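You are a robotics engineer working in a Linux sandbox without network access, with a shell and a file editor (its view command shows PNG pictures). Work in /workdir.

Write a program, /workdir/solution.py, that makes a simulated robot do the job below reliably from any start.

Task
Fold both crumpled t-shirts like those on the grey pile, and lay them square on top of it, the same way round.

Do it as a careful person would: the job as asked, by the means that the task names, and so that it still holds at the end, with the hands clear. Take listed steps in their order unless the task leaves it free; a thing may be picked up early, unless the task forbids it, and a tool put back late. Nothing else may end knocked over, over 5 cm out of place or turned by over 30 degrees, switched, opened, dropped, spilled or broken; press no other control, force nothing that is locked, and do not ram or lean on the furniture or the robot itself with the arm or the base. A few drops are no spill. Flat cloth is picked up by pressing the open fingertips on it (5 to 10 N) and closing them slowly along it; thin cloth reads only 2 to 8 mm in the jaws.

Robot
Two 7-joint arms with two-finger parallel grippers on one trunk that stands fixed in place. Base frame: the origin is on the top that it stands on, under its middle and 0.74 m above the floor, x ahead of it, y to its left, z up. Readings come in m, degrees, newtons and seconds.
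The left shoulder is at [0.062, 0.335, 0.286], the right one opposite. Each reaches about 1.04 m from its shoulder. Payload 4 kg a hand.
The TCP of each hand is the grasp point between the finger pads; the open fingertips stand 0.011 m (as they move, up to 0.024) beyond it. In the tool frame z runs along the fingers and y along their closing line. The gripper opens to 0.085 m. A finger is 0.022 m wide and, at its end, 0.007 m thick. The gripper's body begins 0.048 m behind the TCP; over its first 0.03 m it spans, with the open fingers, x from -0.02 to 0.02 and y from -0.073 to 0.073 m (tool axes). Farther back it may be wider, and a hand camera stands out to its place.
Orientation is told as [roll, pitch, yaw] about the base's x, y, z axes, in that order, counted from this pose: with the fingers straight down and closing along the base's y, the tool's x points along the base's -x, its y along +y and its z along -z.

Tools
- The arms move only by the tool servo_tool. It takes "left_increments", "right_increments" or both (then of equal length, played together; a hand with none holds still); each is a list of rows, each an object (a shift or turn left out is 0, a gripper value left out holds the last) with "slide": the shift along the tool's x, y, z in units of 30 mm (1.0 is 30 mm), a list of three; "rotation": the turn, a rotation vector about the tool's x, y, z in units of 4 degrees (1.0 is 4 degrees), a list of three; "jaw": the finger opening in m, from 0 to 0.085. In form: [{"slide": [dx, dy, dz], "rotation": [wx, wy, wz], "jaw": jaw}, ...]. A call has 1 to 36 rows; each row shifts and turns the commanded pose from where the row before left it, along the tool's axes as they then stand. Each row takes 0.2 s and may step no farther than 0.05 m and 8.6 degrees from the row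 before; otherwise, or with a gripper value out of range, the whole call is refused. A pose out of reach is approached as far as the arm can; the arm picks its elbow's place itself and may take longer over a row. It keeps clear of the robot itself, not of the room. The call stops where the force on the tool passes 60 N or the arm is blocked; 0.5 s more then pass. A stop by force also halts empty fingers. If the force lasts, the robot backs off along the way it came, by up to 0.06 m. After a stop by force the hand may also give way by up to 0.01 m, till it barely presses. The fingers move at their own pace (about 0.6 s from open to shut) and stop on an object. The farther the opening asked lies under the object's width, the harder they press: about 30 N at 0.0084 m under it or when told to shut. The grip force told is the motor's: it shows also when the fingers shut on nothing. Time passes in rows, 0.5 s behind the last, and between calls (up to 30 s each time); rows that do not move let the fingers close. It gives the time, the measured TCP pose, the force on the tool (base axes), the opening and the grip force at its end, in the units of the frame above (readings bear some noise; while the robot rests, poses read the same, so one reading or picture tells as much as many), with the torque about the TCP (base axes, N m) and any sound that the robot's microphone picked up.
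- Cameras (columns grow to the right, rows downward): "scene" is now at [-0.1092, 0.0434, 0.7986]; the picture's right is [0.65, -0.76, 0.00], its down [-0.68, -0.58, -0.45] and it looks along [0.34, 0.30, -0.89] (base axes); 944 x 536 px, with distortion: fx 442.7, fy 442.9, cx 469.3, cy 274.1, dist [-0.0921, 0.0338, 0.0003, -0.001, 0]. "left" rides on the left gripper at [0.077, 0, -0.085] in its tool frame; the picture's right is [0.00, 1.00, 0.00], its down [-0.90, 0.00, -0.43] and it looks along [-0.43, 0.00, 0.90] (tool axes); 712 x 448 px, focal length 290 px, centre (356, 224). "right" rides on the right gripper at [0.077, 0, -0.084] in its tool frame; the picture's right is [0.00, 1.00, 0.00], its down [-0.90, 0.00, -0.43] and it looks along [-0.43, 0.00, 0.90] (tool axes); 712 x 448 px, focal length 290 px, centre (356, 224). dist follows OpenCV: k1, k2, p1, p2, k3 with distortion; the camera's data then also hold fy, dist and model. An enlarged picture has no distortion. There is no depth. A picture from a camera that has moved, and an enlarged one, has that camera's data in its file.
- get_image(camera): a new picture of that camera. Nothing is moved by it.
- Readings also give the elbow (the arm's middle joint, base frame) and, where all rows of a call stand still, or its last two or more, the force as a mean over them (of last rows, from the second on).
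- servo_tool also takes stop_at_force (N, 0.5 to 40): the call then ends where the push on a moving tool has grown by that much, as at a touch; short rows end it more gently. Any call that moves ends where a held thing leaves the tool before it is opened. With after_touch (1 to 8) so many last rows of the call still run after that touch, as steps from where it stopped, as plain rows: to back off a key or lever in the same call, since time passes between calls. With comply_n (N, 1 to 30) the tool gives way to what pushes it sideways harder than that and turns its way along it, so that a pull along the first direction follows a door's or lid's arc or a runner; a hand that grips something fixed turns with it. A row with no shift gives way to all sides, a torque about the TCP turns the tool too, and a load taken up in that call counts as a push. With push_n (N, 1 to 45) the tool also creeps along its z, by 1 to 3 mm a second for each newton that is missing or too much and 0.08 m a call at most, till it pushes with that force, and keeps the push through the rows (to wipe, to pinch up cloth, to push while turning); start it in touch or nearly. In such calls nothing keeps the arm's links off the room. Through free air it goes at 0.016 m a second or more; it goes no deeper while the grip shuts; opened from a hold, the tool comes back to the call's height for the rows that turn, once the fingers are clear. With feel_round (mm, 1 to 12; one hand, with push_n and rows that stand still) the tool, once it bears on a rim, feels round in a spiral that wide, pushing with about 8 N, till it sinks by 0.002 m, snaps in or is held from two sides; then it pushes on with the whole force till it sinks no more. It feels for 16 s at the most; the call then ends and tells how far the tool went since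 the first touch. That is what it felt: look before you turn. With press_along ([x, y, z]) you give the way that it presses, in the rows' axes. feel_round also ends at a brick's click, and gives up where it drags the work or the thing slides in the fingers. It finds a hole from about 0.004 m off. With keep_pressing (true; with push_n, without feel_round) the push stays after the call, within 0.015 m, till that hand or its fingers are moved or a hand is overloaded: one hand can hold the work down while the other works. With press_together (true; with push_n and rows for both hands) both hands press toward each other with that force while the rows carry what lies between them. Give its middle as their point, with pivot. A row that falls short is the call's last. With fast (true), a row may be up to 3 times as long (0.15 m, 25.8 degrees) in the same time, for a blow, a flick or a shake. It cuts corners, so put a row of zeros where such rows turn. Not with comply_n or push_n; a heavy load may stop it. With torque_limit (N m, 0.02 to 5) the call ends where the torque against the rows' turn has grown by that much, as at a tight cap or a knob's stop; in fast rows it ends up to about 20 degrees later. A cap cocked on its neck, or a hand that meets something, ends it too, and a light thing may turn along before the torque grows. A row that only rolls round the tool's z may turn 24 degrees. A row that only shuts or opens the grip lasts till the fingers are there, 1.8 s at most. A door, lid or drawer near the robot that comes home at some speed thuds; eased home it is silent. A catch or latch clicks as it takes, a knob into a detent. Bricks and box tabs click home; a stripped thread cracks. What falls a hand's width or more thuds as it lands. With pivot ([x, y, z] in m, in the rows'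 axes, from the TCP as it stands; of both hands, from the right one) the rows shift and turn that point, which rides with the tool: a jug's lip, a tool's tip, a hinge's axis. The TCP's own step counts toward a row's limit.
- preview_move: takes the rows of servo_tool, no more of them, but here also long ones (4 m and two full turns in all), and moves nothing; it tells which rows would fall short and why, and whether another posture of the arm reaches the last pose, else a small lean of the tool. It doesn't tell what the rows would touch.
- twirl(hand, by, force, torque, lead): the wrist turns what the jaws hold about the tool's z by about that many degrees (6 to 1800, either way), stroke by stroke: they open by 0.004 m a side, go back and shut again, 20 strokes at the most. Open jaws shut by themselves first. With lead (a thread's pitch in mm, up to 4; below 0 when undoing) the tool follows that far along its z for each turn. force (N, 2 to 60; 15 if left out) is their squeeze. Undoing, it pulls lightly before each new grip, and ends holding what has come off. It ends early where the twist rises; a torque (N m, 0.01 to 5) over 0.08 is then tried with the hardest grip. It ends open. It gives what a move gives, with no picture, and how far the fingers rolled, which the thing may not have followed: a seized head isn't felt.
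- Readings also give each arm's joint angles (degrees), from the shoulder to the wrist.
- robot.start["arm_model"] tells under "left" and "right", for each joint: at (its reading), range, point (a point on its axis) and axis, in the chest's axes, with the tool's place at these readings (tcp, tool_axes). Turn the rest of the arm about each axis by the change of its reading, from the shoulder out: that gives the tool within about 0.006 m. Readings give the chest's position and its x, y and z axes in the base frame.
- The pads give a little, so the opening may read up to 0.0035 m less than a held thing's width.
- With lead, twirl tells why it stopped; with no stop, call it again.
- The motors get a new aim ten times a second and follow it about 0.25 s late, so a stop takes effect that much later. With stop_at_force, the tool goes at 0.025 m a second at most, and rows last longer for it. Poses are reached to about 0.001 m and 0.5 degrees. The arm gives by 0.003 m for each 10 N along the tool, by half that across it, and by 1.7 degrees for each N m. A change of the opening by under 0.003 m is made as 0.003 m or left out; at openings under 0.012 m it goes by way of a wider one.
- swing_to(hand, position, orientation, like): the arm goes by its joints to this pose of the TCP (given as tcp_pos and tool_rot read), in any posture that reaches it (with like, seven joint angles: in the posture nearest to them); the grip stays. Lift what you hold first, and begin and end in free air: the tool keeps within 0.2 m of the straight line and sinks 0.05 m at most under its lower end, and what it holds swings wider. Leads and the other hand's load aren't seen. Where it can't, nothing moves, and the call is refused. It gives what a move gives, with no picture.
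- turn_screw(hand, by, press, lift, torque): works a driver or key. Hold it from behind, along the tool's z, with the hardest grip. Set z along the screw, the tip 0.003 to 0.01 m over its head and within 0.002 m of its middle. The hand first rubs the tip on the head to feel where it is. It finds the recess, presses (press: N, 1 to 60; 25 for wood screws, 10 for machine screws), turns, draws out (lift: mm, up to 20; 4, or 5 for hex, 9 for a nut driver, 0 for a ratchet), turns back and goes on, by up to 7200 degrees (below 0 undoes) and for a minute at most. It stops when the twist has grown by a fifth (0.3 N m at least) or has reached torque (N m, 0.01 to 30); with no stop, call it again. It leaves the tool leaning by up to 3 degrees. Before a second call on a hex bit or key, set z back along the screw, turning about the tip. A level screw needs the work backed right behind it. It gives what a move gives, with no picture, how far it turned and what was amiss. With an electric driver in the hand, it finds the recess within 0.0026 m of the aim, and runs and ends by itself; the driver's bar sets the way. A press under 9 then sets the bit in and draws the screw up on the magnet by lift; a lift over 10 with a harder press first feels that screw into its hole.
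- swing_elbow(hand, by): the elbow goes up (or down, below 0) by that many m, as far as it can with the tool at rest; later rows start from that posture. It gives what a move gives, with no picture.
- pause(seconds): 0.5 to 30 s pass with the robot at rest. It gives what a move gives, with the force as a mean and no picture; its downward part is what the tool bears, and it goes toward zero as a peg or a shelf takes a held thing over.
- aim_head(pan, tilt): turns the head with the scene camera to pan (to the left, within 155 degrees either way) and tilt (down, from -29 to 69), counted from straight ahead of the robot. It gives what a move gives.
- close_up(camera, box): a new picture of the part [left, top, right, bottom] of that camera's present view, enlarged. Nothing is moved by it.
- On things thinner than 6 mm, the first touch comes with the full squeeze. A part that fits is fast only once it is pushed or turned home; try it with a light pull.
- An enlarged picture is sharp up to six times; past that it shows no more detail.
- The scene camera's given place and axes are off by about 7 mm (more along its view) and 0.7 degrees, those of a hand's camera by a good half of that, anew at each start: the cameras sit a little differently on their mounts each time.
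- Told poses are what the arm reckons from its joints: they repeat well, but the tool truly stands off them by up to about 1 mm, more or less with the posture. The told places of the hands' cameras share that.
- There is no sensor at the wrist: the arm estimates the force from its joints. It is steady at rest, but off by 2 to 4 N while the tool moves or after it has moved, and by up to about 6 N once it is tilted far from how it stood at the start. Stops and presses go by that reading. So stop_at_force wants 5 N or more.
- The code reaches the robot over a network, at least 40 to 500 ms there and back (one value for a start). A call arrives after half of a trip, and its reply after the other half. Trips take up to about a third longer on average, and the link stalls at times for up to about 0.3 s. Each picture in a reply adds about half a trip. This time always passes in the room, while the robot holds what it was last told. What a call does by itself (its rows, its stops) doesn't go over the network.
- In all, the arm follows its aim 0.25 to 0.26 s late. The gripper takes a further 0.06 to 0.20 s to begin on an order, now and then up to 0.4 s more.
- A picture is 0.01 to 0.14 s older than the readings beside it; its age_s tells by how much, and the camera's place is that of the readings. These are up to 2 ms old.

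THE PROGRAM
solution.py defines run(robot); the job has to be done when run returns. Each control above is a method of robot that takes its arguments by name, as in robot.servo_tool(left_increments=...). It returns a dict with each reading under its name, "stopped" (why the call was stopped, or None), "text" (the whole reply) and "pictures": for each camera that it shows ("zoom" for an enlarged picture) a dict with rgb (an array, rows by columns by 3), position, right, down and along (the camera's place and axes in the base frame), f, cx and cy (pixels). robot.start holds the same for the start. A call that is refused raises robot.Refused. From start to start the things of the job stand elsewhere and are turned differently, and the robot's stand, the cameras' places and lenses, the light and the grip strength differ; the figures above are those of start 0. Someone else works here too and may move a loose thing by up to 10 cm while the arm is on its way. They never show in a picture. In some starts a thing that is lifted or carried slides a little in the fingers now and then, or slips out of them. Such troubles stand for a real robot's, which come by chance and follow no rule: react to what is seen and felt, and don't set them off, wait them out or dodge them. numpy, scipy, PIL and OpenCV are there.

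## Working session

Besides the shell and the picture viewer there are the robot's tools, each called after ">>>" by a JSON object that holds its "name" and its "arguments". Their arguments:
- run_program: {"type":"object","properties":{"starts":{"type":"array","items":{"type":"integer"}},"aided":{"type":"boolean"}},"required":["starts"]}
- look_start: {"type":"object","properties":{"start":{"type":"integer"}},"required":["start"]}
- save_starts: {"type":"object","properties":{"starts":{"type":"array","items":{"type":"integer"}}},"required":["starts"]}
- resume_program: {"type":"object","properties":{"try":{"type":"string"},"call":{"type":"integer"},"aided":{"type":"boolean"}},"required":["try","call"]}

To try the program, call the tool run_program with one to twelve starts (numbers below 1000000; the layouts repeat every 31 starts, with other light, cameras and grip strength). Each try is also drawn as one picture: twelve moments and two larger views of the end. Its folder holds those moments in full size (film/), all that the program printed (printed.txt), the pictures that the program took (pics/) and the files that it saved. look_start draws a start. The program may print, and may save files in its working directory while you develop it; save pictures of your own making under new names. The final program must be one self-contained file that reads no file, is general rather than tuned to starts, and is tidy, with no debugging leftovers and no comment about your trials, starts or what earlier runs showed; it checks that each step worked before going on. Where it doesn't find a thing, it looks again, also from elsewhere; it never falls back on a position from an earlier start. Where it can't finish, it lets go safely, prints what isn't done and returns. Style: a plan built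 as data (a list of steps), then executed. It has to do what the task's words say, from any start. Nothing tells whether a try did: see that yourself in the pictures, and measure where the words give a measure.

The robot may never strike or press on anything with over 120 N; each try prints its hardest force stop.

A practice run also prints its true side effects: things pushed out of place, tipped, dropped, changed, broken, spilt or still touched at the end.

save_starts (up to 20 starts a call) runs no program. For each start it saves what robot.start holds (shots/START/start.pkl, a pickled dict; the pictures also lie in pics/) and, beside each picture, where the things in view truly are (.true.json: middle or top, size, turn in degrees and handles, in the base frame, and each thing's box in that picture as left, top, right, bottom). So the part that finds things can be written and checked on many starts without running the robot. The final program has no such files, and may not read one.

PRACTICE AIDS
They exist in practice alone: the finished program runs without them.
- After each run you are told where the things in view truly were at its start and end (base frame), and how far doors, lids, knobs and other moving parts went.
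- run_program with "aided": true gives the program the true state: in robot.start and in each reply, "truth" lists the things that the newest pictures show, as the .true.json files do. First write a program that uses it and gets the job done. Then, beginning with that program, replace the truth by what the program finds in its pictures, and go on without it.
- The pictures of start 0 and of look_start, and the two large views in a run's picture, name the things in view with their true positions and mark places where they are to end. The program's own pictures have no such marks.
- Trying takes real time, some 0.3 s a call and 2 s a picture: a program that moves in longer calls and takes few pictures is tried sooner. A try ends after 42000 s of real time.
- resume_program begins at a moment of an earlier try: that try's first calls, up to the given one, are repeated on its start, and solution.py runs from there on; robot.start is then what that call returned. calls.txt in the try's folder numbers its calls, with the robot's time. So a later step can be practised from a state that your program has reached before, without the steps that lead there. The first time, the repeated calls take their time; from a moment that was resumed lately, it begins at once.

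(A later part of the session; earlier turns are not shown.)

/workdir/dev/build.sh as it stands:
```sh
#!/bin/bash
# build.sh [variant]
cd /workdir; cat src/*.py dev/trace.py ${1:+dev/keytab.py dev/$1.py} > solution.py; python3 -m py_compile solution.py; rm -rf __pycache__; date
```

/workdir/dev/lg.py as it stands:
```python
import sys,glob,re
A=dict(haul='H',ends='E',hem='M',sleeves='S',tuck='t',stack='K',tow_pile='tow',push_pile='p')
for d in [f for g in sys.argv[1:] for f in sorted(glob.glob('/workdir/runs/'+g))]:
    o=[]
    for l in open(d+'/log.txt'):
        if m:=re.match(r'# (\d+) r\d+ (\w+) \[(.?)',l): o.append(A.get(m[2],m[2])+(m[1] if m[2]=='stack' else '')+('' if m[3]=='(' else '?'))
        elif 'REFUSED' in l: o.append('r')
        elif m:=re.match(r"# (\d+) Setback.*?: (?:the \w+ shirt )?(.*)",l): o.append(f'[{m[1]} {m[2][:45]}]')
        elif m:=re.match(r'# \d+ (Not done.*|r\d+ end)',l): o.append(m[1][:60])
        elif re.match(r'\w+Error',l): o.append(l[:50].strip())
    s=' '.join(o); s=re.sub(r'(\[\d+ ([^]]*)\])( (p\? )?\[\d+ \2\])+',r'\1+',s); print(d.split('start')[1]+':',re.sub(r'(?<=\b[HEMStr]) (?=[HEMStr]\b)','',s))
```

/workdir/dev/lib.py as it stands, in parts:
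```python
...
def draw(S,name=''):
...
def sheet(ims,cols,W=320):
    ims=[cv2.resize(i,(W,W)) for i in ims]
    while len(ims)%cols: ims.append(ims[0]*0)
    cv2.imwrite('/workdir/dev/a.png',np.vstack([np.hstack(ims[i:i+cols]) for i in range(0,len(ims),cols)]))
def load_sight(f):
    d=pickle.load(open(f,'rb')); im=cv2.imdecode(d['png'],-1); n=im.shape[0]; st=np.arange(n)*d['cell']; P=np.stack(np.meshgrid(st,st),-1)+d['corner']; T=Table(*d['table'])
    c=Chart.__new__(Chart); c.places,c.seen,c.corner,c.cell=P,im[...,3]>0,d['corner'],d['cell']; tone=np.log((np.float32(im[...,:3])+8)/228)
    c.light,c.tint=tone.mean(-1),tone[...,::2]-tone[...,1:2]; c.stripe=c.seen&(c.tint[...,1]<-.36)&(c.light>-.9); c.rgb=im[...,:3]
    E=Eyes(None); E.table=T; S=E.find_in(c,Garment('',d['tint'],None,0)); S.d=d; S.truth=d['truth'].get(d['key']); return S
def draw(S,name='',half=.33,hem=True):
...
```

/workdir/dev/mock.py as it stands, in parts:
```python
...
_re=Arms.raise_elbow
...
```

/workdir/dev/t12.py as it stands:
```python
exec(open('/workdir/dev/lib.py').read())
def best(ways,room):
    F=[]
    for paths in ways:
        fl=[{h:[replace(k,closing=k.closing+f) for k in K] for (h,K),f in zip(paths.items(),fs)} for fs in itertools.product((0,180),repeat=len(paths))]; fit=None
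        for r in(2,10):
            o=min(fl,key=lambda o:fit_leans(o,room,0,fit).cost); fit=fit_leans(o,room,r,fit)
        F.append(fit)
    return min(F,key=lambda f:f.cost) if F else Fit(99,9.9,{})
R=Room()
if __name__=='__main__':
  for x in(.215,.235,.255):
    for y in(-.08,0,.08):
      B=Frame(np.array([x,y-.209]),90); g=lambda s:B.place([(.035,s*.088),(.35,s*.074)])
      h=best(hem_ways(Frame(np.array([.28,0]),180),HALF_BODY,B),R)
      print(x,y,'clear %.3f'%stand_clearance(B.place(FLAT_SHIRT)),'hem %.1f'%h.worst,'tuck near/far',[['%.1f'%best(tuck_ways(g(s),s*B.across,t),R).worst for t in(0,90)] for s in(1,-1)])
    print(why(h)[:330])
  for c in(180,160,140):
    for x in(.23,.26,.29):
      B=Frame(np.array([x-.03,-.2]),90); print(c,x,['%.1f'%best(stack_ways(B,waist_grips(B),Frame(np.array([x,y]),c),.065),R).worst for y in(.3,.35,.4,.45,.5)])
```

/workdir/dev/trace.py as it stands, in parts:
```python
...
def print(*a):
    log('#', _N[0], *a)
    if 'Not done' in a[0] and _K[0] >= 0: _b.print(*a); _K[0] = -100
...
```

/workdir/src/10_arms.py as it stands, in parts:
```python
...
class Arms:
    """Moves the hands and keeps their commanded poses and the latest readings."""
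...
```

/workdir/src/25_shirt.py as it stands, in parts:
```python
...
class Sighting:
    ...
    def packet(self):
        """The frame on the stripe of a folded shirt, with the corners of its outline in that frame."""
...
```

```bash
cd /workdir && cat dev/mock.py dev/trace.py
```

```text
__name__='x'
exec(open('/workdir/dev/t40.py').read())
import traceback, os
YAW=(1,3,4,5,9,11,12,16,26,29)
FRONT={**{n:.51 for n in(2,17,18,19,20,23,27,28)},**{n:.46 for n in(0,8,14,15,21,24,25,30)},13:.41,6:.36,10:.36,22:.36,7:.31,**{n:.36 for n in YAW}}
def truth(n):
    T={}
    for f in glob.glob(f'/workdir/shots/{n}/pics/*.true.json'):
        for t in json.load(open(f))['things']: T[t['name'][:3]]=t
    return T
class World:
    def __init__(s,n):
        T=truth(n); s.rng=np.random.default_rng(n+int(sys.argv[2]) if len(sys.argv)>2 else n)
        if n not in PILES or n==2:
            a=45 if n in YAW else 90; PILES[n]=(*(heading(a-90)*(FRONT[n]-.181)+heading(a)*(heading(a)@T['tea']['centre'][:2]+.3)),a)
        s.table=table_of(n); s.pile=Frame(np.array(PILES[n][:2]),PILES[n][2]+91); s.home=s.pile.origin.copy(); s.S={}; s.top=None
        for k in('red','tea'):
            c=np.array(T[k]['centre'][:2]); F=Frame(c,bearing(T[k]['own_corners'][3][:2]-c))
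            s.S[k]=dict(poly=F.place(np.vstack([[.135,0],.1*heading(np.arange(40,330,20))])),body=None,up=False)
COL=dict(red=(130,62,75),tea=(50,88,90),grey=(90,97,112))
class MView:
    axes=np.eye(3)
    def chart(s,centre,half,cell,z=0,covered=None):
        st=np.arange(-half,half,cell); P=np.stack(np.meshgrid(st,st),-1)+centre; on=W.table.margin(P)>0
        im=np.where(on[...,None],220,150).repeat(3,2).astype(np.uint8); fill=lambda p,c:cv2.fillPoly(im,[np.int32(np.round((p-P[0,0])/cell))],c)
        fill(W.pile.place(mirrored([(-.109,.089),(.109,.089)])),COL[W.top or 'grey']); fill(W.pile.place(mirrored([(-.059,.061),(-.045,.061)])),(215,170,85))
        for k,S in W.S.items():
            fill(S['poly'],COL[k])
            if S['up'] and not S.get('hid'): fill(S['body'].place(mirrored([(STRIPE-.007,.061),(STRIPE+.007,.061)])),(215,170,85))
        return Chart(P,im,on|True,on)
Eyes.view=lambda s,c:MView()
class MRobot:
    class Refused(Exception): pass
    def __init__(s,n): s.start=pickle.load(open(f'/workdir/shots/{n}/start.pkl','rb')); s.r=dict(s.start); s.n=0
    def out(s,**k): s.n+=1; return {**s.r,'stopped':None,'text':'',**k}
    def aim_head(s,**k): return s.out()
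    pause=preview_move=aim_head
    def swing_to(s,hand,position,orientation,like): s.r[hand+'_tcp_pos']=position; s.r[hand+'_tool_rot']=orientation; s.setq(hand,like); return s.out()
    def setq(s,h,q):
        s.r[h+'_joint angles']=np.array(q); e=s.r[h+'_elbow']=elbow(h,q); o=(W.table.normals@e[:2]-W.table.offsets)[1:]
        if o.max()>W.over[0]: W.over=(round(o.max(),3),h,int(o.argmax()+1),OUT[-1][:4] if OUT else '')
    def swing_elbow(s,hand,by):
        J,_,B=posture(hand,*JOB[0].arms.aim[hand]); OUT[-1]+='^'
        if B[11,2]-s.r[hand+'_elbow'][2]>.006: s.setq(hand,J)
        return s.out()
    def servo_tool(s,**k):
        for h in HANDS:
            p=np.array(s.r[h+'_tcp_pos']); R=Rotation.from_euler('xyz',s.r[h+'_tool_rot'],degrees=True).as_matrix()@FINGERS_DOWN
            for r in k.get(h+'_increments',[]):
                assert norm(np.array(r['slide']))*.03<=.05 and norm(np.array(r['rotation']))*4<=8.6,r
                p=p+R@r['slide']*.03; R=R@Rotation.from_rotvec(np.array(r['rotation'])*4,degrees=True).as_matrix()
                s.setq(h,next(track(h,s.r[h+'_joint angles'],[(p+TCP_TO_TIP*R[:,2],R,None)])))
                if 'jaw' in r: assert 0<=r['jaw']<=.085,r; s.r[h+'_width']=max(.003,r['jaw']+.0002)
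            s.r[h+'_tcp_pos']=p.tolist(); s.r[h+'_tool_rot']=Rotation.from_matrix(R@FINGERS_DOWN).as_euler('xyz',degrees=True).tolist()
        return s.out(stopped='force' if 'stop_at_force' in k else None)
_carry=Job.carry
def carry(s,name,shirt,sighting,fits):
    fr=sys._getframe(1); k='red' if shirt.tint[0]>0 else 'tea'; S=W.S[k]
    OUT.append(f"{name[:4]} "+(f"{fits[0].cost:.0f}/{fits[0].worst:.1f}" if fits else 'NONE'))
    assert len(shirt.moves)<12
    _carry(s,name,shirt,sighting,fits); P=list(fits[0].paths.values()); m=lambda i:np.mean([p[i].tip[:2] for p in P],0)
    if len(P)==1:
        S.update(poly=Frame(m(-2),bearing(m(-4)-m(-2))).place(mirrored([(-.015,.005),(.15,.09),(.3,.09),(.45,.005)])),up=False); OUT[-1]+=str(np.round(m(-4),2))+str(np.round(m(-2),2))
    elif name in('ends','hem','sleeves'):
        ln=lambda i:P[1][i].tip[:2]-P[0][i].tip[:2]
        d=left_of(unit(ln(-2))); sg=np.sign(d@(m(-5)-m(-2))); d*=sg
        if name!='hem': Lh=hanging_length([p[1].tip[:2] for p in P]); rn=max(r for r in np.arange(.05,Lh,.005) if W.table.margin(Frame(m(-2),bearing(d)).place(mirrored([(r,.157)]))).min()>.02); B=Frame(m(-2)+rn*d,bearing(-d)); up=(k=='red')^(len(sys.argv)>2) if name=='ends' else S['up']^(sg==np.sign(left_of(ln(1))@S['body'].along)); OUT[-1]+=f' g{bearing(d):.0f} r{rn:.2f}'; poly=np.minimum(PATTERN,[rn+.025,1])
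        else: B=Frame(m(-2)-d*.01,bearing(d)); up=S['up']^(sg!=np.sign(left_of(ln(1))@S['body'].along)); poly=PATTERN; OUT[-1]+=f' c{B.collar%360:.0f}{np.round(B.place((.21,0)),2)}'
        S.update(poly=B.place(poly),body=B,up=up,hid=name!='hem')
    elif name.startswith('tuck'):
        sd=fr.f_locals['side']; L=S['body'].local(resampled(S['poly'],.005)); L[:,1]=sd*np.minimum(sd*L[:,1],.09); fr_=lambda i:Frame(m(i),bearing(P[1][i].tip-P[0][i].tip)); S['body']=fr_(-2).carrying(Frame(fr_(1).local(S['body'].origin),S['body'].collar-fr_(1).collar)); S['poly']=S['body'].place(L)
    else: W.top=k; del W.S[k]; OUT[-1]+=str(np.round(W.pile.origin,2))
Job.carry=carry
_go=Arms.go_to_start
def go(s,fits,*a):
    name=sys._getframe(1).f_code.co_name
    if 'pile' in name:
        OUT.append(name[:3]+(f" {list(fits[0].paths)[0][0]}{fits[0].cost:.0f}/{fits[0].worst:.1f}" if fits else ' NONE'))
        if fits: k=list(fits[0].paths.values())[0]; OUT[-1]+=' tilt%.0f'%max(57*abs(x.axes[2,1]) for x in k[1:-1]); W.pile.origin=W.pile.origin+(k[-1].tip-k[0].tip)[:2]
    return _go(s,fits,*a)
Arms.go_to_start=go
_hf=Job.hem_fits
def hf(s,hem,site):
    f=_hf(s,hem,site)
    if not f:
        __name__='x'; G=dict(__name__='x'); exec(open('/workdir/dev/t12.py').read(),G)
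        OUT.append(f'NOHEM{hem[0].origin.round(2)}c{hem[0].collar:.0f} '+__import__('re').sub(r' roll.*?\] lean.*?\]','',why(G['best'](hem_ways(*hem,s.work_poses[0][1]),site.room),site.room)))
    return f
Job.hem_fits=hf
_rf=Job.ready_to_fold
def rf(s,S,site):
    r=_rf(s,S,site); B=S.body()
    if B and not r: OUT.append(f"NR open{[int(S.is_open(B,d)) for d in(-1,1)]} tuck{[len(tuck_fits(B,d,S.fold_grips(B,d),site)) for d in(-1,1)]} w{[S.half_widths(B,d,(.06,.13,.2)) for d in(-1,1)]} st{len(stack_fits(B,s.stacking_pose,s.top,site.table,.012))} c{B.collar:.0f}")
    return r
Job.ready_to_fold=rf
_re=Arms.raise_elbow
def re_(s,h): OUT[-1]+='~'+h[0]; _re(s,h)
Arms.raise_elbow=re_
_mp=make_plan; JOB=[0]
def make_plan(j): JOB[0]=j; return _mp(j)
for n in eval(sys.argv[1]):
    W=World(n); W.over=(-9,); OUT=[]; t=time.time(); _p=print; print=lambda x:OUT.append('!'+x.split(':')[-1][:25]) if 'Setback' in x or not OUT[-1].startswith('!') else None
    R=MRobot(n)
    try: run(R)
    except Exception: OUT.append("LOOP" if "len(shirt.moves)" in traceback.format_exc() else traceback.format_exc()[-500:])
    print=_p; print(n,'%.0fs'%(time.time()-t),R.n,' | '.join(dict.fromkeys(o for o in OUT if not os.environ.get('Q') or '~' in o or '!' in o or 'NO' in o or 'Error' in o)),*W.over,'END' if not W.S and norm(W.pile.origin-W.home)<.03 else 'FAIL',flush=True)


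# ---- development logging
import time as _time, sys as _sys, pickle as _pickle, traceback as _tb, builtins as _b
_LOG = open('log.txt', 'w'); _N = [0]; _T0 = _time.time(); _TRUTH = {}; _K = [0]; _LIMIT = [13500]
np.set_printoptions(precision=3, suppress=True, linewidth=250)
def log(*a):
    _LOG.write(' '.join(map(str, a)) + '\n'); _LOG.flush()
def print(*a):
    log('#', _N[0], *a)
    if 'Not done' in a[0] and _K[0] >= 0: _b.print(*a); _K[0] = -100
_call0 = Arms.call
def _call(self, control, **k):
    t = _time.time(); _N[0] += 1
    if t - _T0 > _LIMIT[0]: raise TimeoutError('time limit')
    try:
        o = _call0(self, control, **k)
    except Setback as e:
        log('#  REFUSED', control, str(e)[:150], {a: np.round(b, 2) for a, b in k.items() if a in ('position', 'like')}); raise
    hs = [h for h in HANDS if h + '_increments' in k or k.get('hand') == h] if control != 'preview_move' else []
    log(f"[{_N[0]}] {control[:7]} r{_time.time()-t:.0f}/{_time.time()-_T0:.0f} t{o.get('clock')} {o.get('stopped') or ''}",
        *[f"{h[0]}{len(k.get(h+'_increments', []))}: {self.measured(h)[0]} F{np.round(o[h+'_contact_force']).astype(int)} w{o[h+'_width']} q{np.round(o[h+'_joint angles']).astype(int)}" for h in hs])
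    for a, b in o.items():
        if 'reach,' in a or 'fall short' in a or 'sound' in a: log('#    !!', a, str(b)[:200])
    if control in ('get_image', 'close_up'):
        for t_ in o.get('truth', []): _TRUTH['top' if t_['name'][0] == 'f' and t_['centre'][2] > .02 else t_['name'][:3]] = t_
    return o
Arms.call = _call
_sight0 = Eyes.sight
def _sight(self, g, *a, **k):
    S = _sight0(self, g, *a, **k); c = S.chart; _K[0] += 1
    key = 'fol' if g.tint is None else 'red' if g.tint[0] > 0 else 'tea'; T = _TRUTH.get(key)
    rgb = np.uint8(np.clip(np.exp(c.light[..., None] + np.dstack([c.tint[..., 0], 0 * c.light, c.tint[..., 1]]) - c.tint.sum(-1, keepdims=True) / 3) * 228 - 8, 0, 255))
    _pickle.dump(dict(png=cv2.imencode('.png', np.dstack([rgb, np.uint8(c.seen)]))[1], corner=c.corner, cell=c.cell, tint=g.tint, truth=dict(_TRUTH), key=key,
                      table=(self.table.normals, self.table.offsets), by=_sys._getframe(1).f_code.co_name), open(f's{_N[0]:04d}.pkl', 'wb'))
    log('  sight', key, S.middle, int(S.hidden.sum()), T and [T.get(x) for x in ('own_corners', 'neck', 'lies_open', 'top_z')] if key != 'fol' else T)
    return S
Eyes.sight = _sight
_go0 = Arms.go_to_start
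def _go(self, fits, *a):
    f = _sys._getframe(1)
    log('#', _N[0], 'r%.0f' % (_time.time() - _T0), f.f_locals.get('move', f.f_code.co_name), [(''.join(h[0] for h in x.paths), round(float(x.cost), 1), round(float(x.worst), 1)) for x in fits[:2]])
    return _go0(self, fits, *a)
Arms.go_to_start = _go
_run0 = run
def run(robot):
    if 'left_tcp_pos' not in robot.start: robot.start.update(robot.pause(seconds=0.5))
    try: (variant(robot) if 'variant' in globals() else _run0(robot))
    except Exception: log('#', _tb.format_exc()[-900:]); _b.print('crash')
    log('#', _N[0], 'r%.0f' % (_time.time() - _T0), 'end')
    if _JOB and _JOB[0].stacked:
        P = at(_JOB[0].pile_pose.origin, .05); robot.aim_head(pan=float(bearing(P[:2] + [.11, 0])), tilt=45); p = robot.get_image(camera='scene')['pictures']['scene']
        l = (P - p['position']) @ np.array([p['right'], p['down'], p['along']]).T; c = l[:2] / l[2] * p['f'] + [p['cx'], p['cy']]; r = np.array([.2, .17]) * p['f'] / l[2]
        o = robot.close_up(camera='scene', box=[int(x) for x in (*(c - r), *(c + r))]); cv2.imwrite('end.jpg', o['pictures']['zoom']['rgb'][..., ::-1]); _pickle.dump(o.get('truth'), open('end.pk', 'wb'))
_JOB = []; _mp0 = make_plan
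def make_plan(job): _JOB.append(job); return _mp0(job)
def resumed_job(robot, home, pile, shirt='tea', where=(.28, .05)):
    job = Job(robot); N = heading(home[2] - 180 + np.arange(4) * 90.); job.eyes.table = Table(N, N @ home[:2] + [.181, .2, .61, 1.39])
    job.shirts = [Garment(shirt, np.array([.58, .15] if shirt == 'red' else [-.46, .02]), np.array(where), .005)]
    job.home = Frame(np.array(home[:2]), home[2]); job.pile_pose = job.stacking_pose = Frame(np.array(pile[:2]), pile[2])
    job.pile = Garment('pile', None, np.array(pile[:2]), PILE_TOP); job.pile_shape = filled(mirrored([(-.112, .093), (.112, .093)])); job.pile_under_print = Frame(np.array([.052, 0]), 0)
    return job
def report(job, shirt, P, top):
    shirt.middle, shirt.height = P.origin, top + .015; S = job.eyes.sight(shirt, .45); o = P.local(S.outline) * 1000; T = _TRUTH['red' if shirt.tint[0] > 0 else 'tea']
    mm = lambda k: (P.local(np.array(T[k])[:, :2]) * 1000).round().astype(int).tolist()
    _b.print('lo', o.min(0).round(), 'hi', o.max(0).round(), 'w', np.round([np.ptp(o[np.abs(o[:, 0] - a) < 4, 1]) for a in (-80, -40, 0, 40, 70)]), 'true', mm('corners'), 'own', mm('own_corners'), T['top_z'])
```

```bash
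cd /workdir && python3 - <<'E'
s=open('dev/mock.py').read()
s=s.replace("""_re=Arms.raise_elbow
def re_(s,h): OUT[-1]+='~'+h[0]; _re(s,h)
Arms.raise_elbow=re_""","""_re=Arms.untwist
def re_(s,h,a=30):
    if abs(s.readings[h+'_joint angles'][2])>a: OUT[-1]+='~'+h[0]
    _re(s,h,a)
Arms.untwist=re_""")
open('dev/mock.py','w').write(s)
E
cp -r src bak/src_046; export OMP_NUM_THREADS=1; (Q=1 timeout 560 python3 dev/mock.py 6,27,5 > /tmp/m1 2>&1 &) ; Q=1 timeout 560 python3 dev/mock.py 18,7,10 > /tmp/m2 2>&1; sleep 5; cat /tmp/m1 /tmp/m2
```

```text
6 137s 285 haul 14/0.8~l[-0.16  0.27][-0.16  0.85] | haul 5/0.6~l[ 0.21 -0.21][0.21 0.37] | haul 19/0.7~l[ 0.21 -0.21][0.21 0.37] -0.257 right 3 slee END
27 89s 250 stac 12/0.5~l~l~l~l[0.33 0.18] | stac 12/0.6~l~l~l~l[0.33 0.18] 0.014 left 1 stac END
18 117s 266 slee 8/0.8~l~l~l g59 r0.34 | stac 15/0.5~l~l~l~l[0.33 0.28] | ends 3/0.5~l g-0 r0.31 | stac 16/0.6~l~l~l~l[0.33 0.28] -0.08 left 1 stac END
7 55s 282 haul 24/0.9~l[-0.22  0.93][-0.22  0.35] | haul 7/0.6~l[ 0.17 -0.21][0.17 0.37] | haul 31/0.8~l[ 0.17 -0.21][0.17 0.37] -0.091 right 3 stac END
10 139s 297 haul 22/0.7~l[0.1  0.64][-0.34  0.84] | haul 4/0.5~l[ 0.21 -0.21][0.21 0.37] | haul 13/1.0~l[0.26 0.57][ 0.23 -0.2 ] -0.224 right 3 slee END
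```

```bash
cd /workdir && dev/build.sh && tail -3 solution.py | cut -c1-80
```

```text
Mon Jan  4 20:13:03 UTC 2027
    shirt.middle, shirt.height = P.origin, top + .015; S = job.eyes.sight(shirt,
    mm = lambda k: (P.local(np.array(T[k])[:, :2]) * 1000).round().astype(int).t
    _b.print('lo', o.min(0).round(), 'hi', o.max(0).round(), 'w', np.round([np.p
```

>>> {"name": "run_program", "arguments": {"starts": [151,142,192,224,134,121]}}

```text
start 151: the program ran to its end; ended at 1172 s after 375 calls; force stops 0; side effects: none; picture: runs/046_start151/film.png
truly, at the start (base frame, m): red t-shirt middle [0.296, -0.74, 0.026], its own corners (two of the hem, then the upper outer ends) [[0.281, -0.728, 0.001], [0.297, -0.793, 0.001], [0.307, -0.834, 0.005], [0.253, -0.65, 0.001]], the middle of its top edge [0.263, -0.85, 0.001], 24% lying open; teal t-shirt middle [0.348, -0.121, 0.026], its own corners (two of the hem, then the upper outer ends) [[0.363, -0.132, 0.001], [0.348, -0.067, 0.001], [0.338, -0.026, 0.005], [0.388, -0.211, 0.001]], the middle of its top edge [0.383, -0.011, 0.001], 24% lying open; folded grey t-shirt middle [0.329, 0.175, 0.031], turned 91.0 degrees; folded grey t-shirt middle [0.33, 0.183, 0.01], turned 89.0 degrees
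truly, at the end (base frame, m): red t-shirt middle [0.334, 0.183, 0.079], its own corners (two of the hem, then the upper outer ends) [[0.264, 0.132, 0.07], [0.258, 0.247, 0.06], [0.254, 0.159, 0.06], [0.281, 0.218, 0.09]], the middle of its top edge [0.229, 0.171, 0.05], 27% lying open; teal t-shirt middle [0.346, 0.174, 0.055], its own corners (two of the hem, then the upper outer ends) [[0.277, 0.11, 0.045], [0.294, 0.197, 0.045], [0.305, 0.157, 0.046], [0.295, 0.202, 0.054]], the middle of its top edge [0.236, 0.177, 0.053], 28% lying open; folded grey t-shirt middle [0.334, 0.175, 0.031], turned 91.0 degrees; folded grey t-shirt middle [0.335, 0.183, 0.01], turned 89.0 degrees

start 142: the program ran to its end; ended at 1046 s after 346 calls; force stops 0; side effects: none; picture: runs/046_start142/film.png
truly, at the start (base frame, m): red t-shirt middle [0.31, -0.684, 0.026], its own corners (two of the hem, then the upper outer ends) [[0.291, -0.684, 0.001], [0.344, -0.725, 0.001], [0.378, -0.75, 0.005], [0.22, -0.641, 0.001]], the middle of its top edge [0.353, -0.79, 0.001], 24% lying open; teal t-shirt middle [0.338, -0.014, 0.026], its own corners (two of the hem, then the upper outer ends) [[0.349, -0.03, 0.001], [0.355, 0.037, 0.001], [0.358, 0.079, 0.005], [0.349, -0.113, 0.001]], the middle of its top edge [0.406, 0.079, 0.001], 24% lying open
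truly, at the end (base frame, m): red t-shirt middle [0.338, 0.278, 0.077], its own corners (two of the hem, then the upper outer ends) [[0.258, 0.233, 0.072], [0.259, 0.309, 0.072], [0.267, 0.316, 0.081], [0.287, 0.298, 0.086]], the middle of its top edge [0.231, 0.273, 0.054], 28% lying open; teal t-shirt middle [0.342, 0.277, 0.053], its own corners (two of the hem, then the upper outer ends) [[0.27, 0.239, 0.054], [0.268, 0.32, 0.049], [0.281, 0.313, 0.054], [0.299, 0.272, 0.049]], the middle of its top edge [0.233, 0.276, 0.053], 28% lying open; folded grey t-shirt middle [0.334, 0.276, 0.031], turned 91.0 degrees; folded grey t-shirt middle [0.335, 0.285, 0.01], turned 88.0 degrees

start 192: the program ran to its end; ended at 1537 s after 471 calls; force stops 0; side effects: none; picture: runs/046_start192/film.png
truly, at the start (base frame, m): red t-shirt middle [0.176, -0.066, 0.026], its own corners (two of the hem, then the upper outer ends) [[0.157, -0.065, 0.001], [0.205, -0.111, 0.001], [0.236, -0.14, 0.005], [0.092, -0.013, 0.001]], the middle of its top edge [0.207, -0.177, 0.001], 24% lying open; teal t-shirt middle [0.208, 0.45, 0.026], its own corners (two of the hem, then the upper outer ends) [[0.218, 0.434, 0.001], [0.226, 0.5, 0.001], [0.23, 0.542, 0.005], [0.217, 0.351, 0.001]], the middle of its top edge [0.277, 0.542, 0.001], 24% lying open; folded grey t-shirt middle [0.179, 0.775, 0.031], turned 91.0 degrees; folded grey t-shirt middle [0.18, 0.783, 0.01], turned 89.0 degrees
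truly, at the end (base frame, m): red t-shirt middle [0.192, 0.778, 0.083], its own corners (two of the hem, then the upper outer ends) [[0.106, 0.712, 0.06], [0.126, 0.805, 0.07], [0.141, 0.761, 0.085], [0.152, 0.779, 0.087]], the middle of its top edge [0.097, 0.772, 0.05], 25% lying open; teal t-shirt middle [0.193, 0.781, 0.056], its own corners (two of the hem, then the upper outer ends) [[0.107, 0.736, 0.046], [0.146, 0.832, 0.058], [0.149, 0.761, 0.057], [0.144, 0.778, 0.045]], the middle of its top edge [0.078, 0.766, 0.044], 26% lying open

start 224: the program ran to its end; ended at 1484 s after 512 calls; force stops 0; side effects: none; picture: runs/046_start224/film.png
truly, at the start (base frame, m): red t-shirt middle [0.172, -0.002, 0.026], its own corners (two of the hem, then the upper outer ends) [[0.153, 0.001, 0.001], [0.198, -0.048, 0.001], [0.227, -0.079, 0.005], [0.092, 0.057, 0.001]], the middle of its top edge [0.196, -0.114, 0.001], 24% lying open; teal t-shirt middle [0.091, 0.634, 0.026], its own corners (two of the hem, then the upper outer ends) [[0.109, 0.627, 0.001], [0.075, 0.685, 0.001], [0.053, 0.721, 0.005], [0.157, 0.56, 0.001]], the middle of its top edge [0.091, 0.749, 0.001], 24% lying open
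truly, at the end (base frame, m): red t-shirt middle [0.151, 0.911, 0.082], its own corners (two of the hem, then the upper outer ends) [[0.07, 0.833, 0.055], [0.113, 0.925, 0.065], [0.089, 0.884, 0.073], [0.109, 0.935, 0.066]], the middle of its top edge [0.053, 0.908, 0.046], 25% lying open; teal t-shirt middle [0.161, 0.925, 0.054], its own corners (two of the hem, then the upper outer ends) [[0.074, 0.863, 0.046], [0.093, 0.973, 0.047], [0.087, 0.886, 0.048], [0.123, 0.961, 0.057]], the middle of its top edge [0.051, 0.903, 0.043], 27% lying open

start 134: the program ran to its end; ended at 1606 s after 526 calls; force stops 0; side effects: none; picture: runs/046_start134/film.png
truly, at the start (base frame, m): red t-shirt middle [0.206, -0.048, 0.026], its own corners (two of the hem, then the upper outer ends) [[0.192, -0.036, 0.001], [0.203, -0.102, 0.001], [0.211, -0.143, 0.005], [0.17, 0.044, 0.001]], the middle of its top edge [0.165, -0.156, 0.001], 24% lying open; teal t-shirt middle [0.241, 0.508, 0.026], its own corners (two of the hem, then the upper outer ends) [[0.256, 0.496, 0.001], [0.241, 0.561, 0.001], [0.231, 0.602, 0.005], [0.282, 0.418, 0.001]], the middle of its top edge [0.275, 0.617, 0.001], 24% lying open; folded grey t-shirt middle [0.179, 0.825, 0.031], turned 91.0 degrees; folded grey t-shirt middle [0.179, 0.833, 0.01], turned 89.0 degrees
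truly, at the end (base frame, m): red t-shirt middle [0.208, 0.821, 0.084], its own corners (two of the hem, then the upper outer ends) [[0.14, 0.804, 0.057], [0.134, 0.866, 0.074], [0.151, 0.792, 0.086], [0.161, 0.825, 0.08]], the middle of its top edge [0.103, 0.788, 0.048], 26% lying open; teal t-shirt middle [0.213, 0.824, 0.055], its own corners (two of the hem, then the upper outer ends) [[0.156, 0.787, 0.044], [0.135, 0.872, 0.046], [0.137, 0.779, 0.043], [0.174, 0.829, 0.046]], the middle of its top edge [0.104, 0.803, 0.043], 26% lying open

start 121: the program ran to its end; ended at 2287 s after 694 calls; force stops 0; side effects: none; picture: runs/046_start121/film.png
truly, at the start (base frame, m): red t-shirt middle [0.274, -0.689, 0.026], its own corners (two of the hem, then the upper outer ends) [[0.256, -0.686, 0.001], [0.299, -0.737, 0.001], [0.326, -0.769, 0.005], [0.197, -0.628, 0.001]], the middle of its top edge [0.294, -0.803, 0.001], 24% lying open; teal t-shirt middle [0.356, -0.112, 0.026], its own corners (two of the hem, then the upper outer ends) [[0.369, -0.125, 0.001], [0.362, -0.058, 0.001], [0.357, -0.017, 0.005], [0.386, -0.206, 0.001]], the middle of its top edge [0.403, -0.007, 0.001], 24% lying open; folded grey t-shirt middle [0.329, 0.175, 0.031], turned 91.0 degrees; folded grey t-shirt middle [0.33, 0.183, 0.01], turned 89.0 degrees
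truly, at the end (base frame, m): red t-shirt middle [0.338, 0.176, 0.079], its own corners (two of the hem, then the upper outer ends) [[0.261, 0.136, 0.062], [0.252, 0.194, 0.07], [0.282, 0.155, 0.077], [0.3, 0.205, 0.09]], the middle of its top edge [0.232, 0.179, 0.055], 26% lying open; teal t-shirt middle [0.345, 0.173, 0.054], its own corners (two of the hem, then the upper outer ends) [[0.279, 0.095, 0.048], [0.279, 0.2, 0.051], [0.307, 0.151, 0.046], [0.313, 0.172, 0.058]], the middle of its top edge [0.231, 0.158, 0.043], 28% lying open; folded grey t-shirt middle [0.333, 0.175, 0.031], turned 92.0 degrees; folded grey t-shirt middle [0.334, 0.183, 0.01], turned 89.0 degrees
```

```bash
cd /workdir; export OMP_NUM_THREADS=1; python3 dev/lg.py '046*'; python3 dev/t6.py '046*'; cat dev/t6.py dev/t27.py
```

```text
121: HEHEEMtt K193 HEHEEMSHEHEMS [448 the arms find no way to make the move] S [464 the arms find no way to make the move] SHEEMSEMtt K666 r9717 end
134: HrHEMrSMtt tow tow K216 HrEHEHHEEMSMtt K481 p p p r6998 end
142: HEMtt K142 HEMSMtt K315 r4703 end
151: HEMtt K140 HEHEEEMtt K346 r5031 end
192: HHEMSMtt tow tow K217 HEEEMSMtt K428 p p p r9569 end
224: HrHEMSMtt tow tow K230 HrEHEHEEMtt K465 p p p r7282 end
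121/193  strip 172 174 167 163 162 161 s114 | pack 163 171 179 189 184 s121 rect 191 227 fill 0.87
121/666  strip 168 169 165 163 163 160 s113 | pack 161 166 170 174 167 s117 rect 175 218 fill 0.89
134/216  strip 170 167 164 162 166 170 s109 | pack 163 171 191 196 188 s114 rect 194 228 fill 0.86
134/481  strip 177 171 155 159 165 165 s104 | pack 156 171 181 176 167 s119 rect 182 217 fill 0.88
142/142  strip 173 171 167 163 167 163 s111 | pack 170 179 187 190 189 s121 rect 193 228 fill 0.89
142/315  strip 161 168 163 158 161 161 s113 | pack 167 168 179 190 190 s115 rect 192 220 fill 0.87
151/140  strip 168 176 180 178 176 176 s118 | pack 178 181 186 193 191 s127 rect 197 227 fill 0.89
151/346  strip 162 160 157 151 160 160 s101 | pack 160 166 177 188 189 s111 rect 191 222 fill 0.86
192/217  strip 168 163 151 139 141 135 s111 | pack 153 163 174 179 175 s115 rect 182 228 fill 0.87
192/428  strip 167 163 151 149 151 149 s120 | pack 157 161 171 175 171 s123 rect 176 218 fill 0.86
224/230  strip 165 168 163 163 167 163 s121 | pack 167 179 194 200 200 s126 rect 202 229 fill 0.87
224/465  strip 165 163 151 147 143 143 s121 | pack 161 165 178 187 184 s127 rect 187 222 fill 0.85
exec(open('/workdir/dev/lib.py').read())
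import re; ims=[]
I=lambda v:' '.join('%3d'%round(x) for x in v)
def slen(S):
    p=S.chart.places[S.chart.stripe&S.patch]; return np.sqrt(12*np.linalg.eigvalsh(np.cov(p.T))[1])*1000 if len(p)>9 else 0
for d in [f for g in sys.argv[1:] for f in sorted(glob.glob('/workdir/runs/'+g))]:
    L=open(d+'/log.txt').read(); fs=sorted(glob.glob(d+'/s*.pkl'))
    for m in re.finditer(r'^# (\d+) r\d+ stack \[\(',L,re.M):
      n=int(m[1]); v=re.findall(r'^# V (.*)',L[:m.start()],re.M)[-1:]
      for f in [f for f in fs if int(f[-8:-4])>n+8][:1]:
        S=load_sight(f); T=S.truth
        S0=next(s for s in (load_sight(g) for g in fs[::-1] if int(g[-8:-4])<=n) if s.d['key']==S.d['key']); B=S0.body(); lv=(.03,.1,.192,.262,.33,.36)
        if B is None or S.stripe() is None: print(d.split('start')[1],n,'?'); continue
        w0=(S0.half_widths(B,1,lv)+S0.half_widths(B,-1,lv))*1000
        F,lo,hi=S.packet(); o=F.local(S.outline)*1000; rect=cv2.minAreaRect(np.float32(o))[1]
        w=[np.ptp(o[np.abs(o[:,0]-a)<4,1]) if (np.abs(o[:,0]-a)<4).any() else 0 for a in(-40,0,40,80,110)]
        s=f"{d.split('start')[1]:>3}/{n} {''.join(v)} strip {I(w0)} s{slen(S0):.0f} | pack {I(w)} s{slen(S):.0f} rect {I(sorted(rect))} fill {cv2.contourArea(np.float32(o))/np.prod(rect):.2f}"
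        if T and 'fol' in S.d['truth']:
            G=S.d['truth'].get('top',S.d['truth']['fol']); P=Frame(np.array(G['centre'][:2]),G['yaw']+90); o=P.local(S.outline)*1000
            s+=f" x {I([o[:,0].min(),o[:,0].max()])} y {I([o[:,1].min(),o[:,1].max()])} a{wrap(F.collar-P.collar):.0f} z{T['top_z']*1000:.0f}"
        print(s); ims+=[draw(S0,s[:20],.25,False),draw(S,s[:20],.17,False)]
sheet(ims,8,230)
exec(open('/workdir/dev/lib.py').read())
ims=[]
for d in sorted(glob.glob('/workdir/runs/'+sys.argv[1])):
    fs=sorted(glob.glob(d+'/s*.pkl')); T=[(int(f[-8:-4]),pickle.load(open(f,'rb'))['truth']) for f in fs]; T=[(n,t) for n,t in T if 'top' in t and 'fol' in t]
    o=[];last=None
    for n,t in T:
        v=np.r_[np.array(t['fol']['centre'][:2])-T[0][1]['fol']['centre'][:2],np.array(t['top']['centre'][:2])-t['fol']['centre'][:2]]*1000
        if last is None or np.abs(v-last).max()>2: o.append(f"{n}:{v[0]:.0f},{v[1]:.0f}/{t['fol']['yaw']-T[0][1]['fol']['yaw']:.0f} ({v[2]:.0f},{v[3]:.0f}/{t['top']['yaw']-t['fol']['yaw']:.0f})")
        last=v
    print(d.split('start')[1],'  '.join(o))
    im=cv2.imread(d+'/end.jpg')
    if im is not None: cv2.putText(im,d.split('start')[1],(5,40),0,1.3,(255,0,0),2); ims.append(im)
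ims.append(draw(load_sight('/workdir/runs/038_start38/s0255.pkl'),'',.2))
sheet(ims,6,300)
```

View /workdir/dev/a.png

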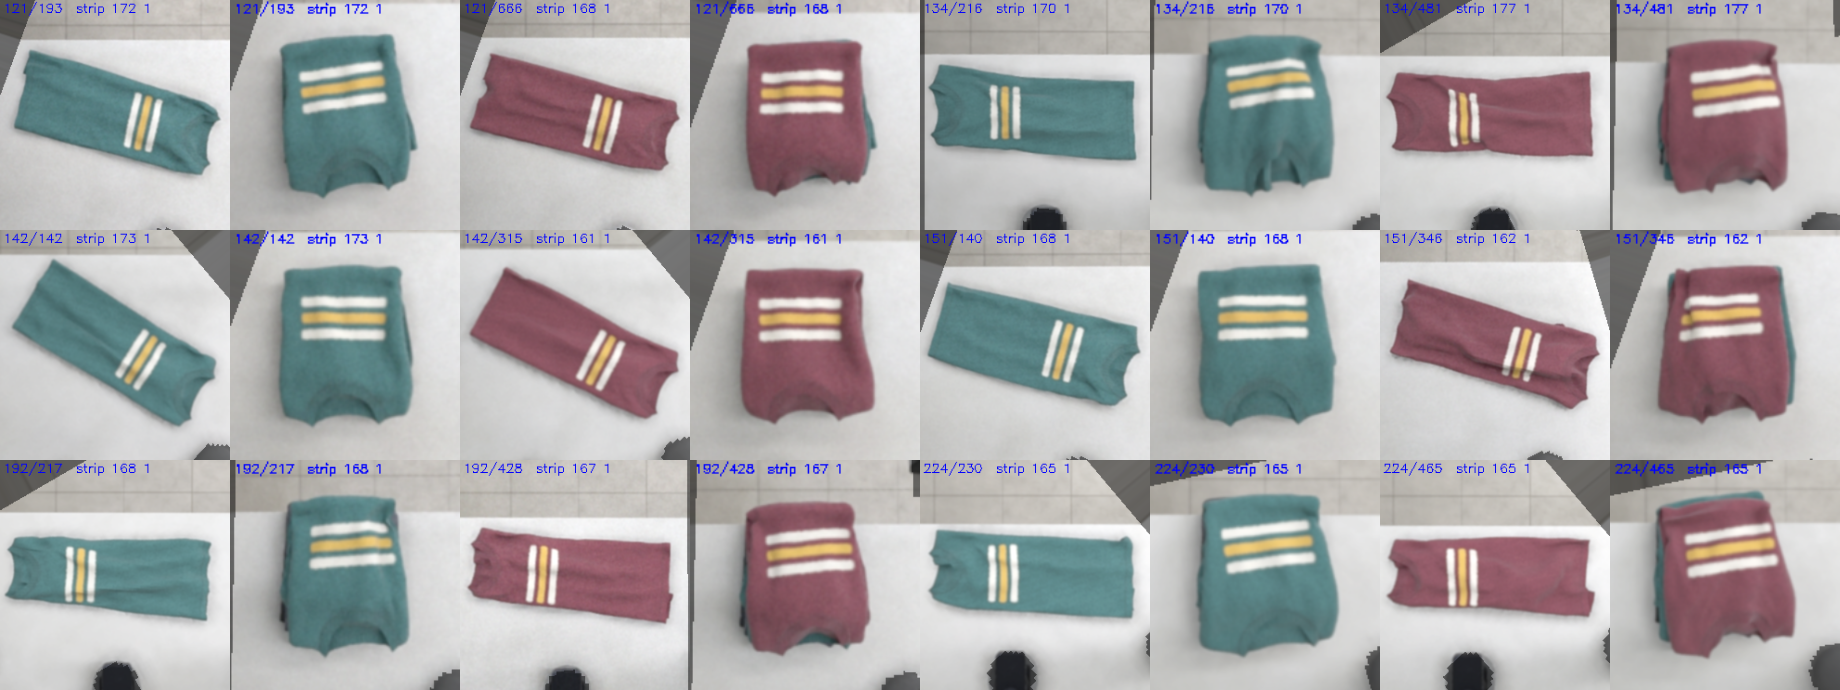

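```bash
cd /workdir && export OMP_NUM_THREADS=1; cat dev/lib.py; cat > dev/t46.py <<'E'
exec(open('/workdir/dev/lib.py').read())
ims=[]
for d in sorted(glob.glob('/workdir/runs/'+sys.argv[1])):
    fs=sorted(glob.glob(d+'/s*.pkl'))
    S0=next(s for s in map(load_sight,fs) if s.d['key']=='fol'); S=load_sight(fs[-1])
    n=d.split('start')[1]
    ims+=[draw(S0,n,.2,False),draw(S,n,.2,False),cv2.imread(d+'/end.jpg')]
    print(n,'collar',round(S0.packet()[0].collar%360),round(S.packet()[0].collar%360))
sheet(ims,6,310)
E
python3 dev/t46.py '046*'
```

```text
import glob,pickle,time,sys,json
for _f in sorted(glob.glob('/workdir/src/*.py')): exec(compile(open(_f).read(),_f,'exec'))
np.set_printoptions(precision=3,suppress=True,linewidth=200)
class FakeRobot:
    def __init__(s,r): s.start=r
def views(n):
    s=pickle.load(open(f'/workdir/shots/{n}/start.pkl','rb'))
    D=[('scene',s['pictures']['scene'],s)]+pickle.load(open(f'/workdir/runs/019_start{n}/survey.pkl','rb'))
    return [View(p,c,Arms(FakeRobot(r))) for c,p,r in D]
PILES={0:(.279,.925,90),1:(.71,.457,45),5:(.922,.669,45),6:(.179,.775,90),7:(.128,.925,90),12:(.851,.598,45),13:(.229,.875,90),18:(.329,.275,90),26:(.851,.598,45),27:(.329,.175,90),29:(.781,.528,45),30:(.279,.225,90)}
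PILES.update({23:(.329,.675,90),2:(.329,.375,90)})
def table_of(n):
    x,y,a=PILES[n]; N=heading(a-90+np.arange(4)*90.); return Table(N,N@[x,y]+[.181,.2,.61,1.39])
def load_view(path):
    p=json.load(open(path.replace('.png','.json'))); p['rgb']=cv2.imread(path)[...,::-1].copy()
    r={}
    for h,s in (('left',1),('right',-1)):
        r.update({h+'_tcp_pos':[.47,s*.4,.32],h+'_tool_rot':[0,0,0],h+'_elbow':[.16,s*.35,.69],h+'_width':.085})
    cam=path[:-4].split('_')[-1]
    return View(p,'right' if cam=='zoom' else cam,Arms(FakeRobot(r)))
RED,TEAL=np.array([.58,.15]),np.array([-.46,.02])
def draw(S,name=''):
    c=S.chart; im=np.uint8(np.clip(np.exp(c.light[...,None]+np.dstack([c.tint[...,1],0*c.light,c.tint[...,0]]))*220,0,255)); im[~c.seen]//=3
    P=lambda p:tuple(np.round(c.cells(p)).astype(int).tolist())
    cv2.polylines(im,[np.int32(c.cells(S.outline))],True,(0,255,255),1)
    h=S.hem()
    if h:
        F,(a,b)=h; cv2.polylines(im,[np.int32(c.cells(F.place(PATTERN)))],True,(255,0,0),1); cv2.line(im,P(F.place((0,a))),P(F.place((0,b))),(0,255,0),2)
    B=S.body()
    if B: cv2.line(im,P(B.origin),P(B.place((LENGTH,0))),(255,255,255),1)
    for i,t in enumerate(S.tips()[:3]): cv2.circle(im,P(t),4-i,(255,0,255),-1)
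    im=im[::-1].copy(); im=np.ascontiguousarray(np.rot90(im)); cv2.putText(im,name,(3,12),0,.45,(255,0,0),1); return im
def sheet(ims,cols,W=320):
    ims=[cv2.resize(i,(W,W)) for i in ims]
    while len(ims)%cols: ims.append(ims[0]*0)
    cv2.imwrite('/workdir/dev/a.png',np.vstack([np.hstack(ims[i:i+cols]) for i in range(0,len(ims),cols)]))
def load_sight(f):
    d=pickle.load(open(f,'rb')); im=cv2.imdecode(d['png'],-1); n=im.shape[0]; st=np.arange(n)*d['cell']; P=np.stack(np.meshgrid(st,st),-1)+d['corner']; T=Table(*d['table'])
    c=Chart.__new__(Chart); c.places,c.seen,c.corner,c.cell=P,im[...,3]>0,d['corner'],d['cell']; tone=np.log((np.float32(im[...,:3])+8)/228)
    c.light,c.tint=tone.mean(-1),tone[...,::2]-tone[...,1:2]; c.stripe=c.seen&(c.tint[...,1]<-.36)&(c.light>-.9); c.rgb=im[...,:3]
    E=Eyes(None); E.table=T; S=E.find_in(c,Garment('',d['tint'],None,0)); S.d=d; S.truth=d['truth'].get(d['key']); return S
def draw(S,name='',half=.33,hem=True):
    c=S.chart; im=np.uint8(255*(c.rgb[...,::-1]/255.)**.7); im[~c.seen]//=2; im=np.ascontiguousarray(im)
    P=lambda p:tuple(np.round(c.cells(p)).astype(int).tolist())
    h=None
    if h: cv2.line(im,P(h[0].place((0,-h[1]))),P(h[0].place((0,h[1]))),(0,255,0),1)
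    if S.truth and 'own_corners' in S.truth and hem:
        for i,t in enumerate(S.truth['own_corners']): cv2.circle(im,P(t[:2]),4,(0,0,255) if i<2 else (255,0,0),-1)
    x,y=P(S.middle); r=int(half/c.cell); im=cv2.copyMakeBorder(im,r,r,r,r,0)[y:y+2*r,x:x+2*r]
    im=np.ascontiguousarray(np.rot90(im[::-1])); cv2.putText(im,name,(3,int(55*half)),0,1.8*half,(255,0,0),1); return im
def why(fit,room=Room()):
    names=['far','near','j1','j2','j5','j6','wristax','cam']+[f'fix{i}' for i in range(13)]+[f'wall{i}' for _ in room.walls for i in range(13)]; o=[]; B=[]
    for h,K in fit.paths.items():
        s,j,b=strain(h,with_midpoints([k.tip for k in K]),tool_axes(with_midpoints([k.closing for k in K]),with_midpoints([k.lean for k in K])),room.plus(parked_balls(other(h))) if len(fit.paths)==1 else room); B.append(b)
        i,c=np.unravel_index(s.argmax(),s.shape); o.append(f"{h[0]} {names[c]}@{i/2}={s.max():.1f} roll{np.unwrap(j[::2,6],period=360).round().astype(int)} lean{[int(norm(k.lean)) for k in K]}")
    if len(B)==2: g=gaps(B[0],ARM_RADII,B[1],ARM_RADII); i,c=np.unravel_index(g.argmin(),g.shape); o.append(f'gap b{c}@{i/2}={g.min():.3f}')
    return f'{fit.cost:.1f}/{fit.worst:.2f} '+' ; '.join(o)
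121 collar 182 181
134 collar 182 190
142 collar 182 180
151 collar 182 185
192 collar 182 183
224 collar 182 184
```

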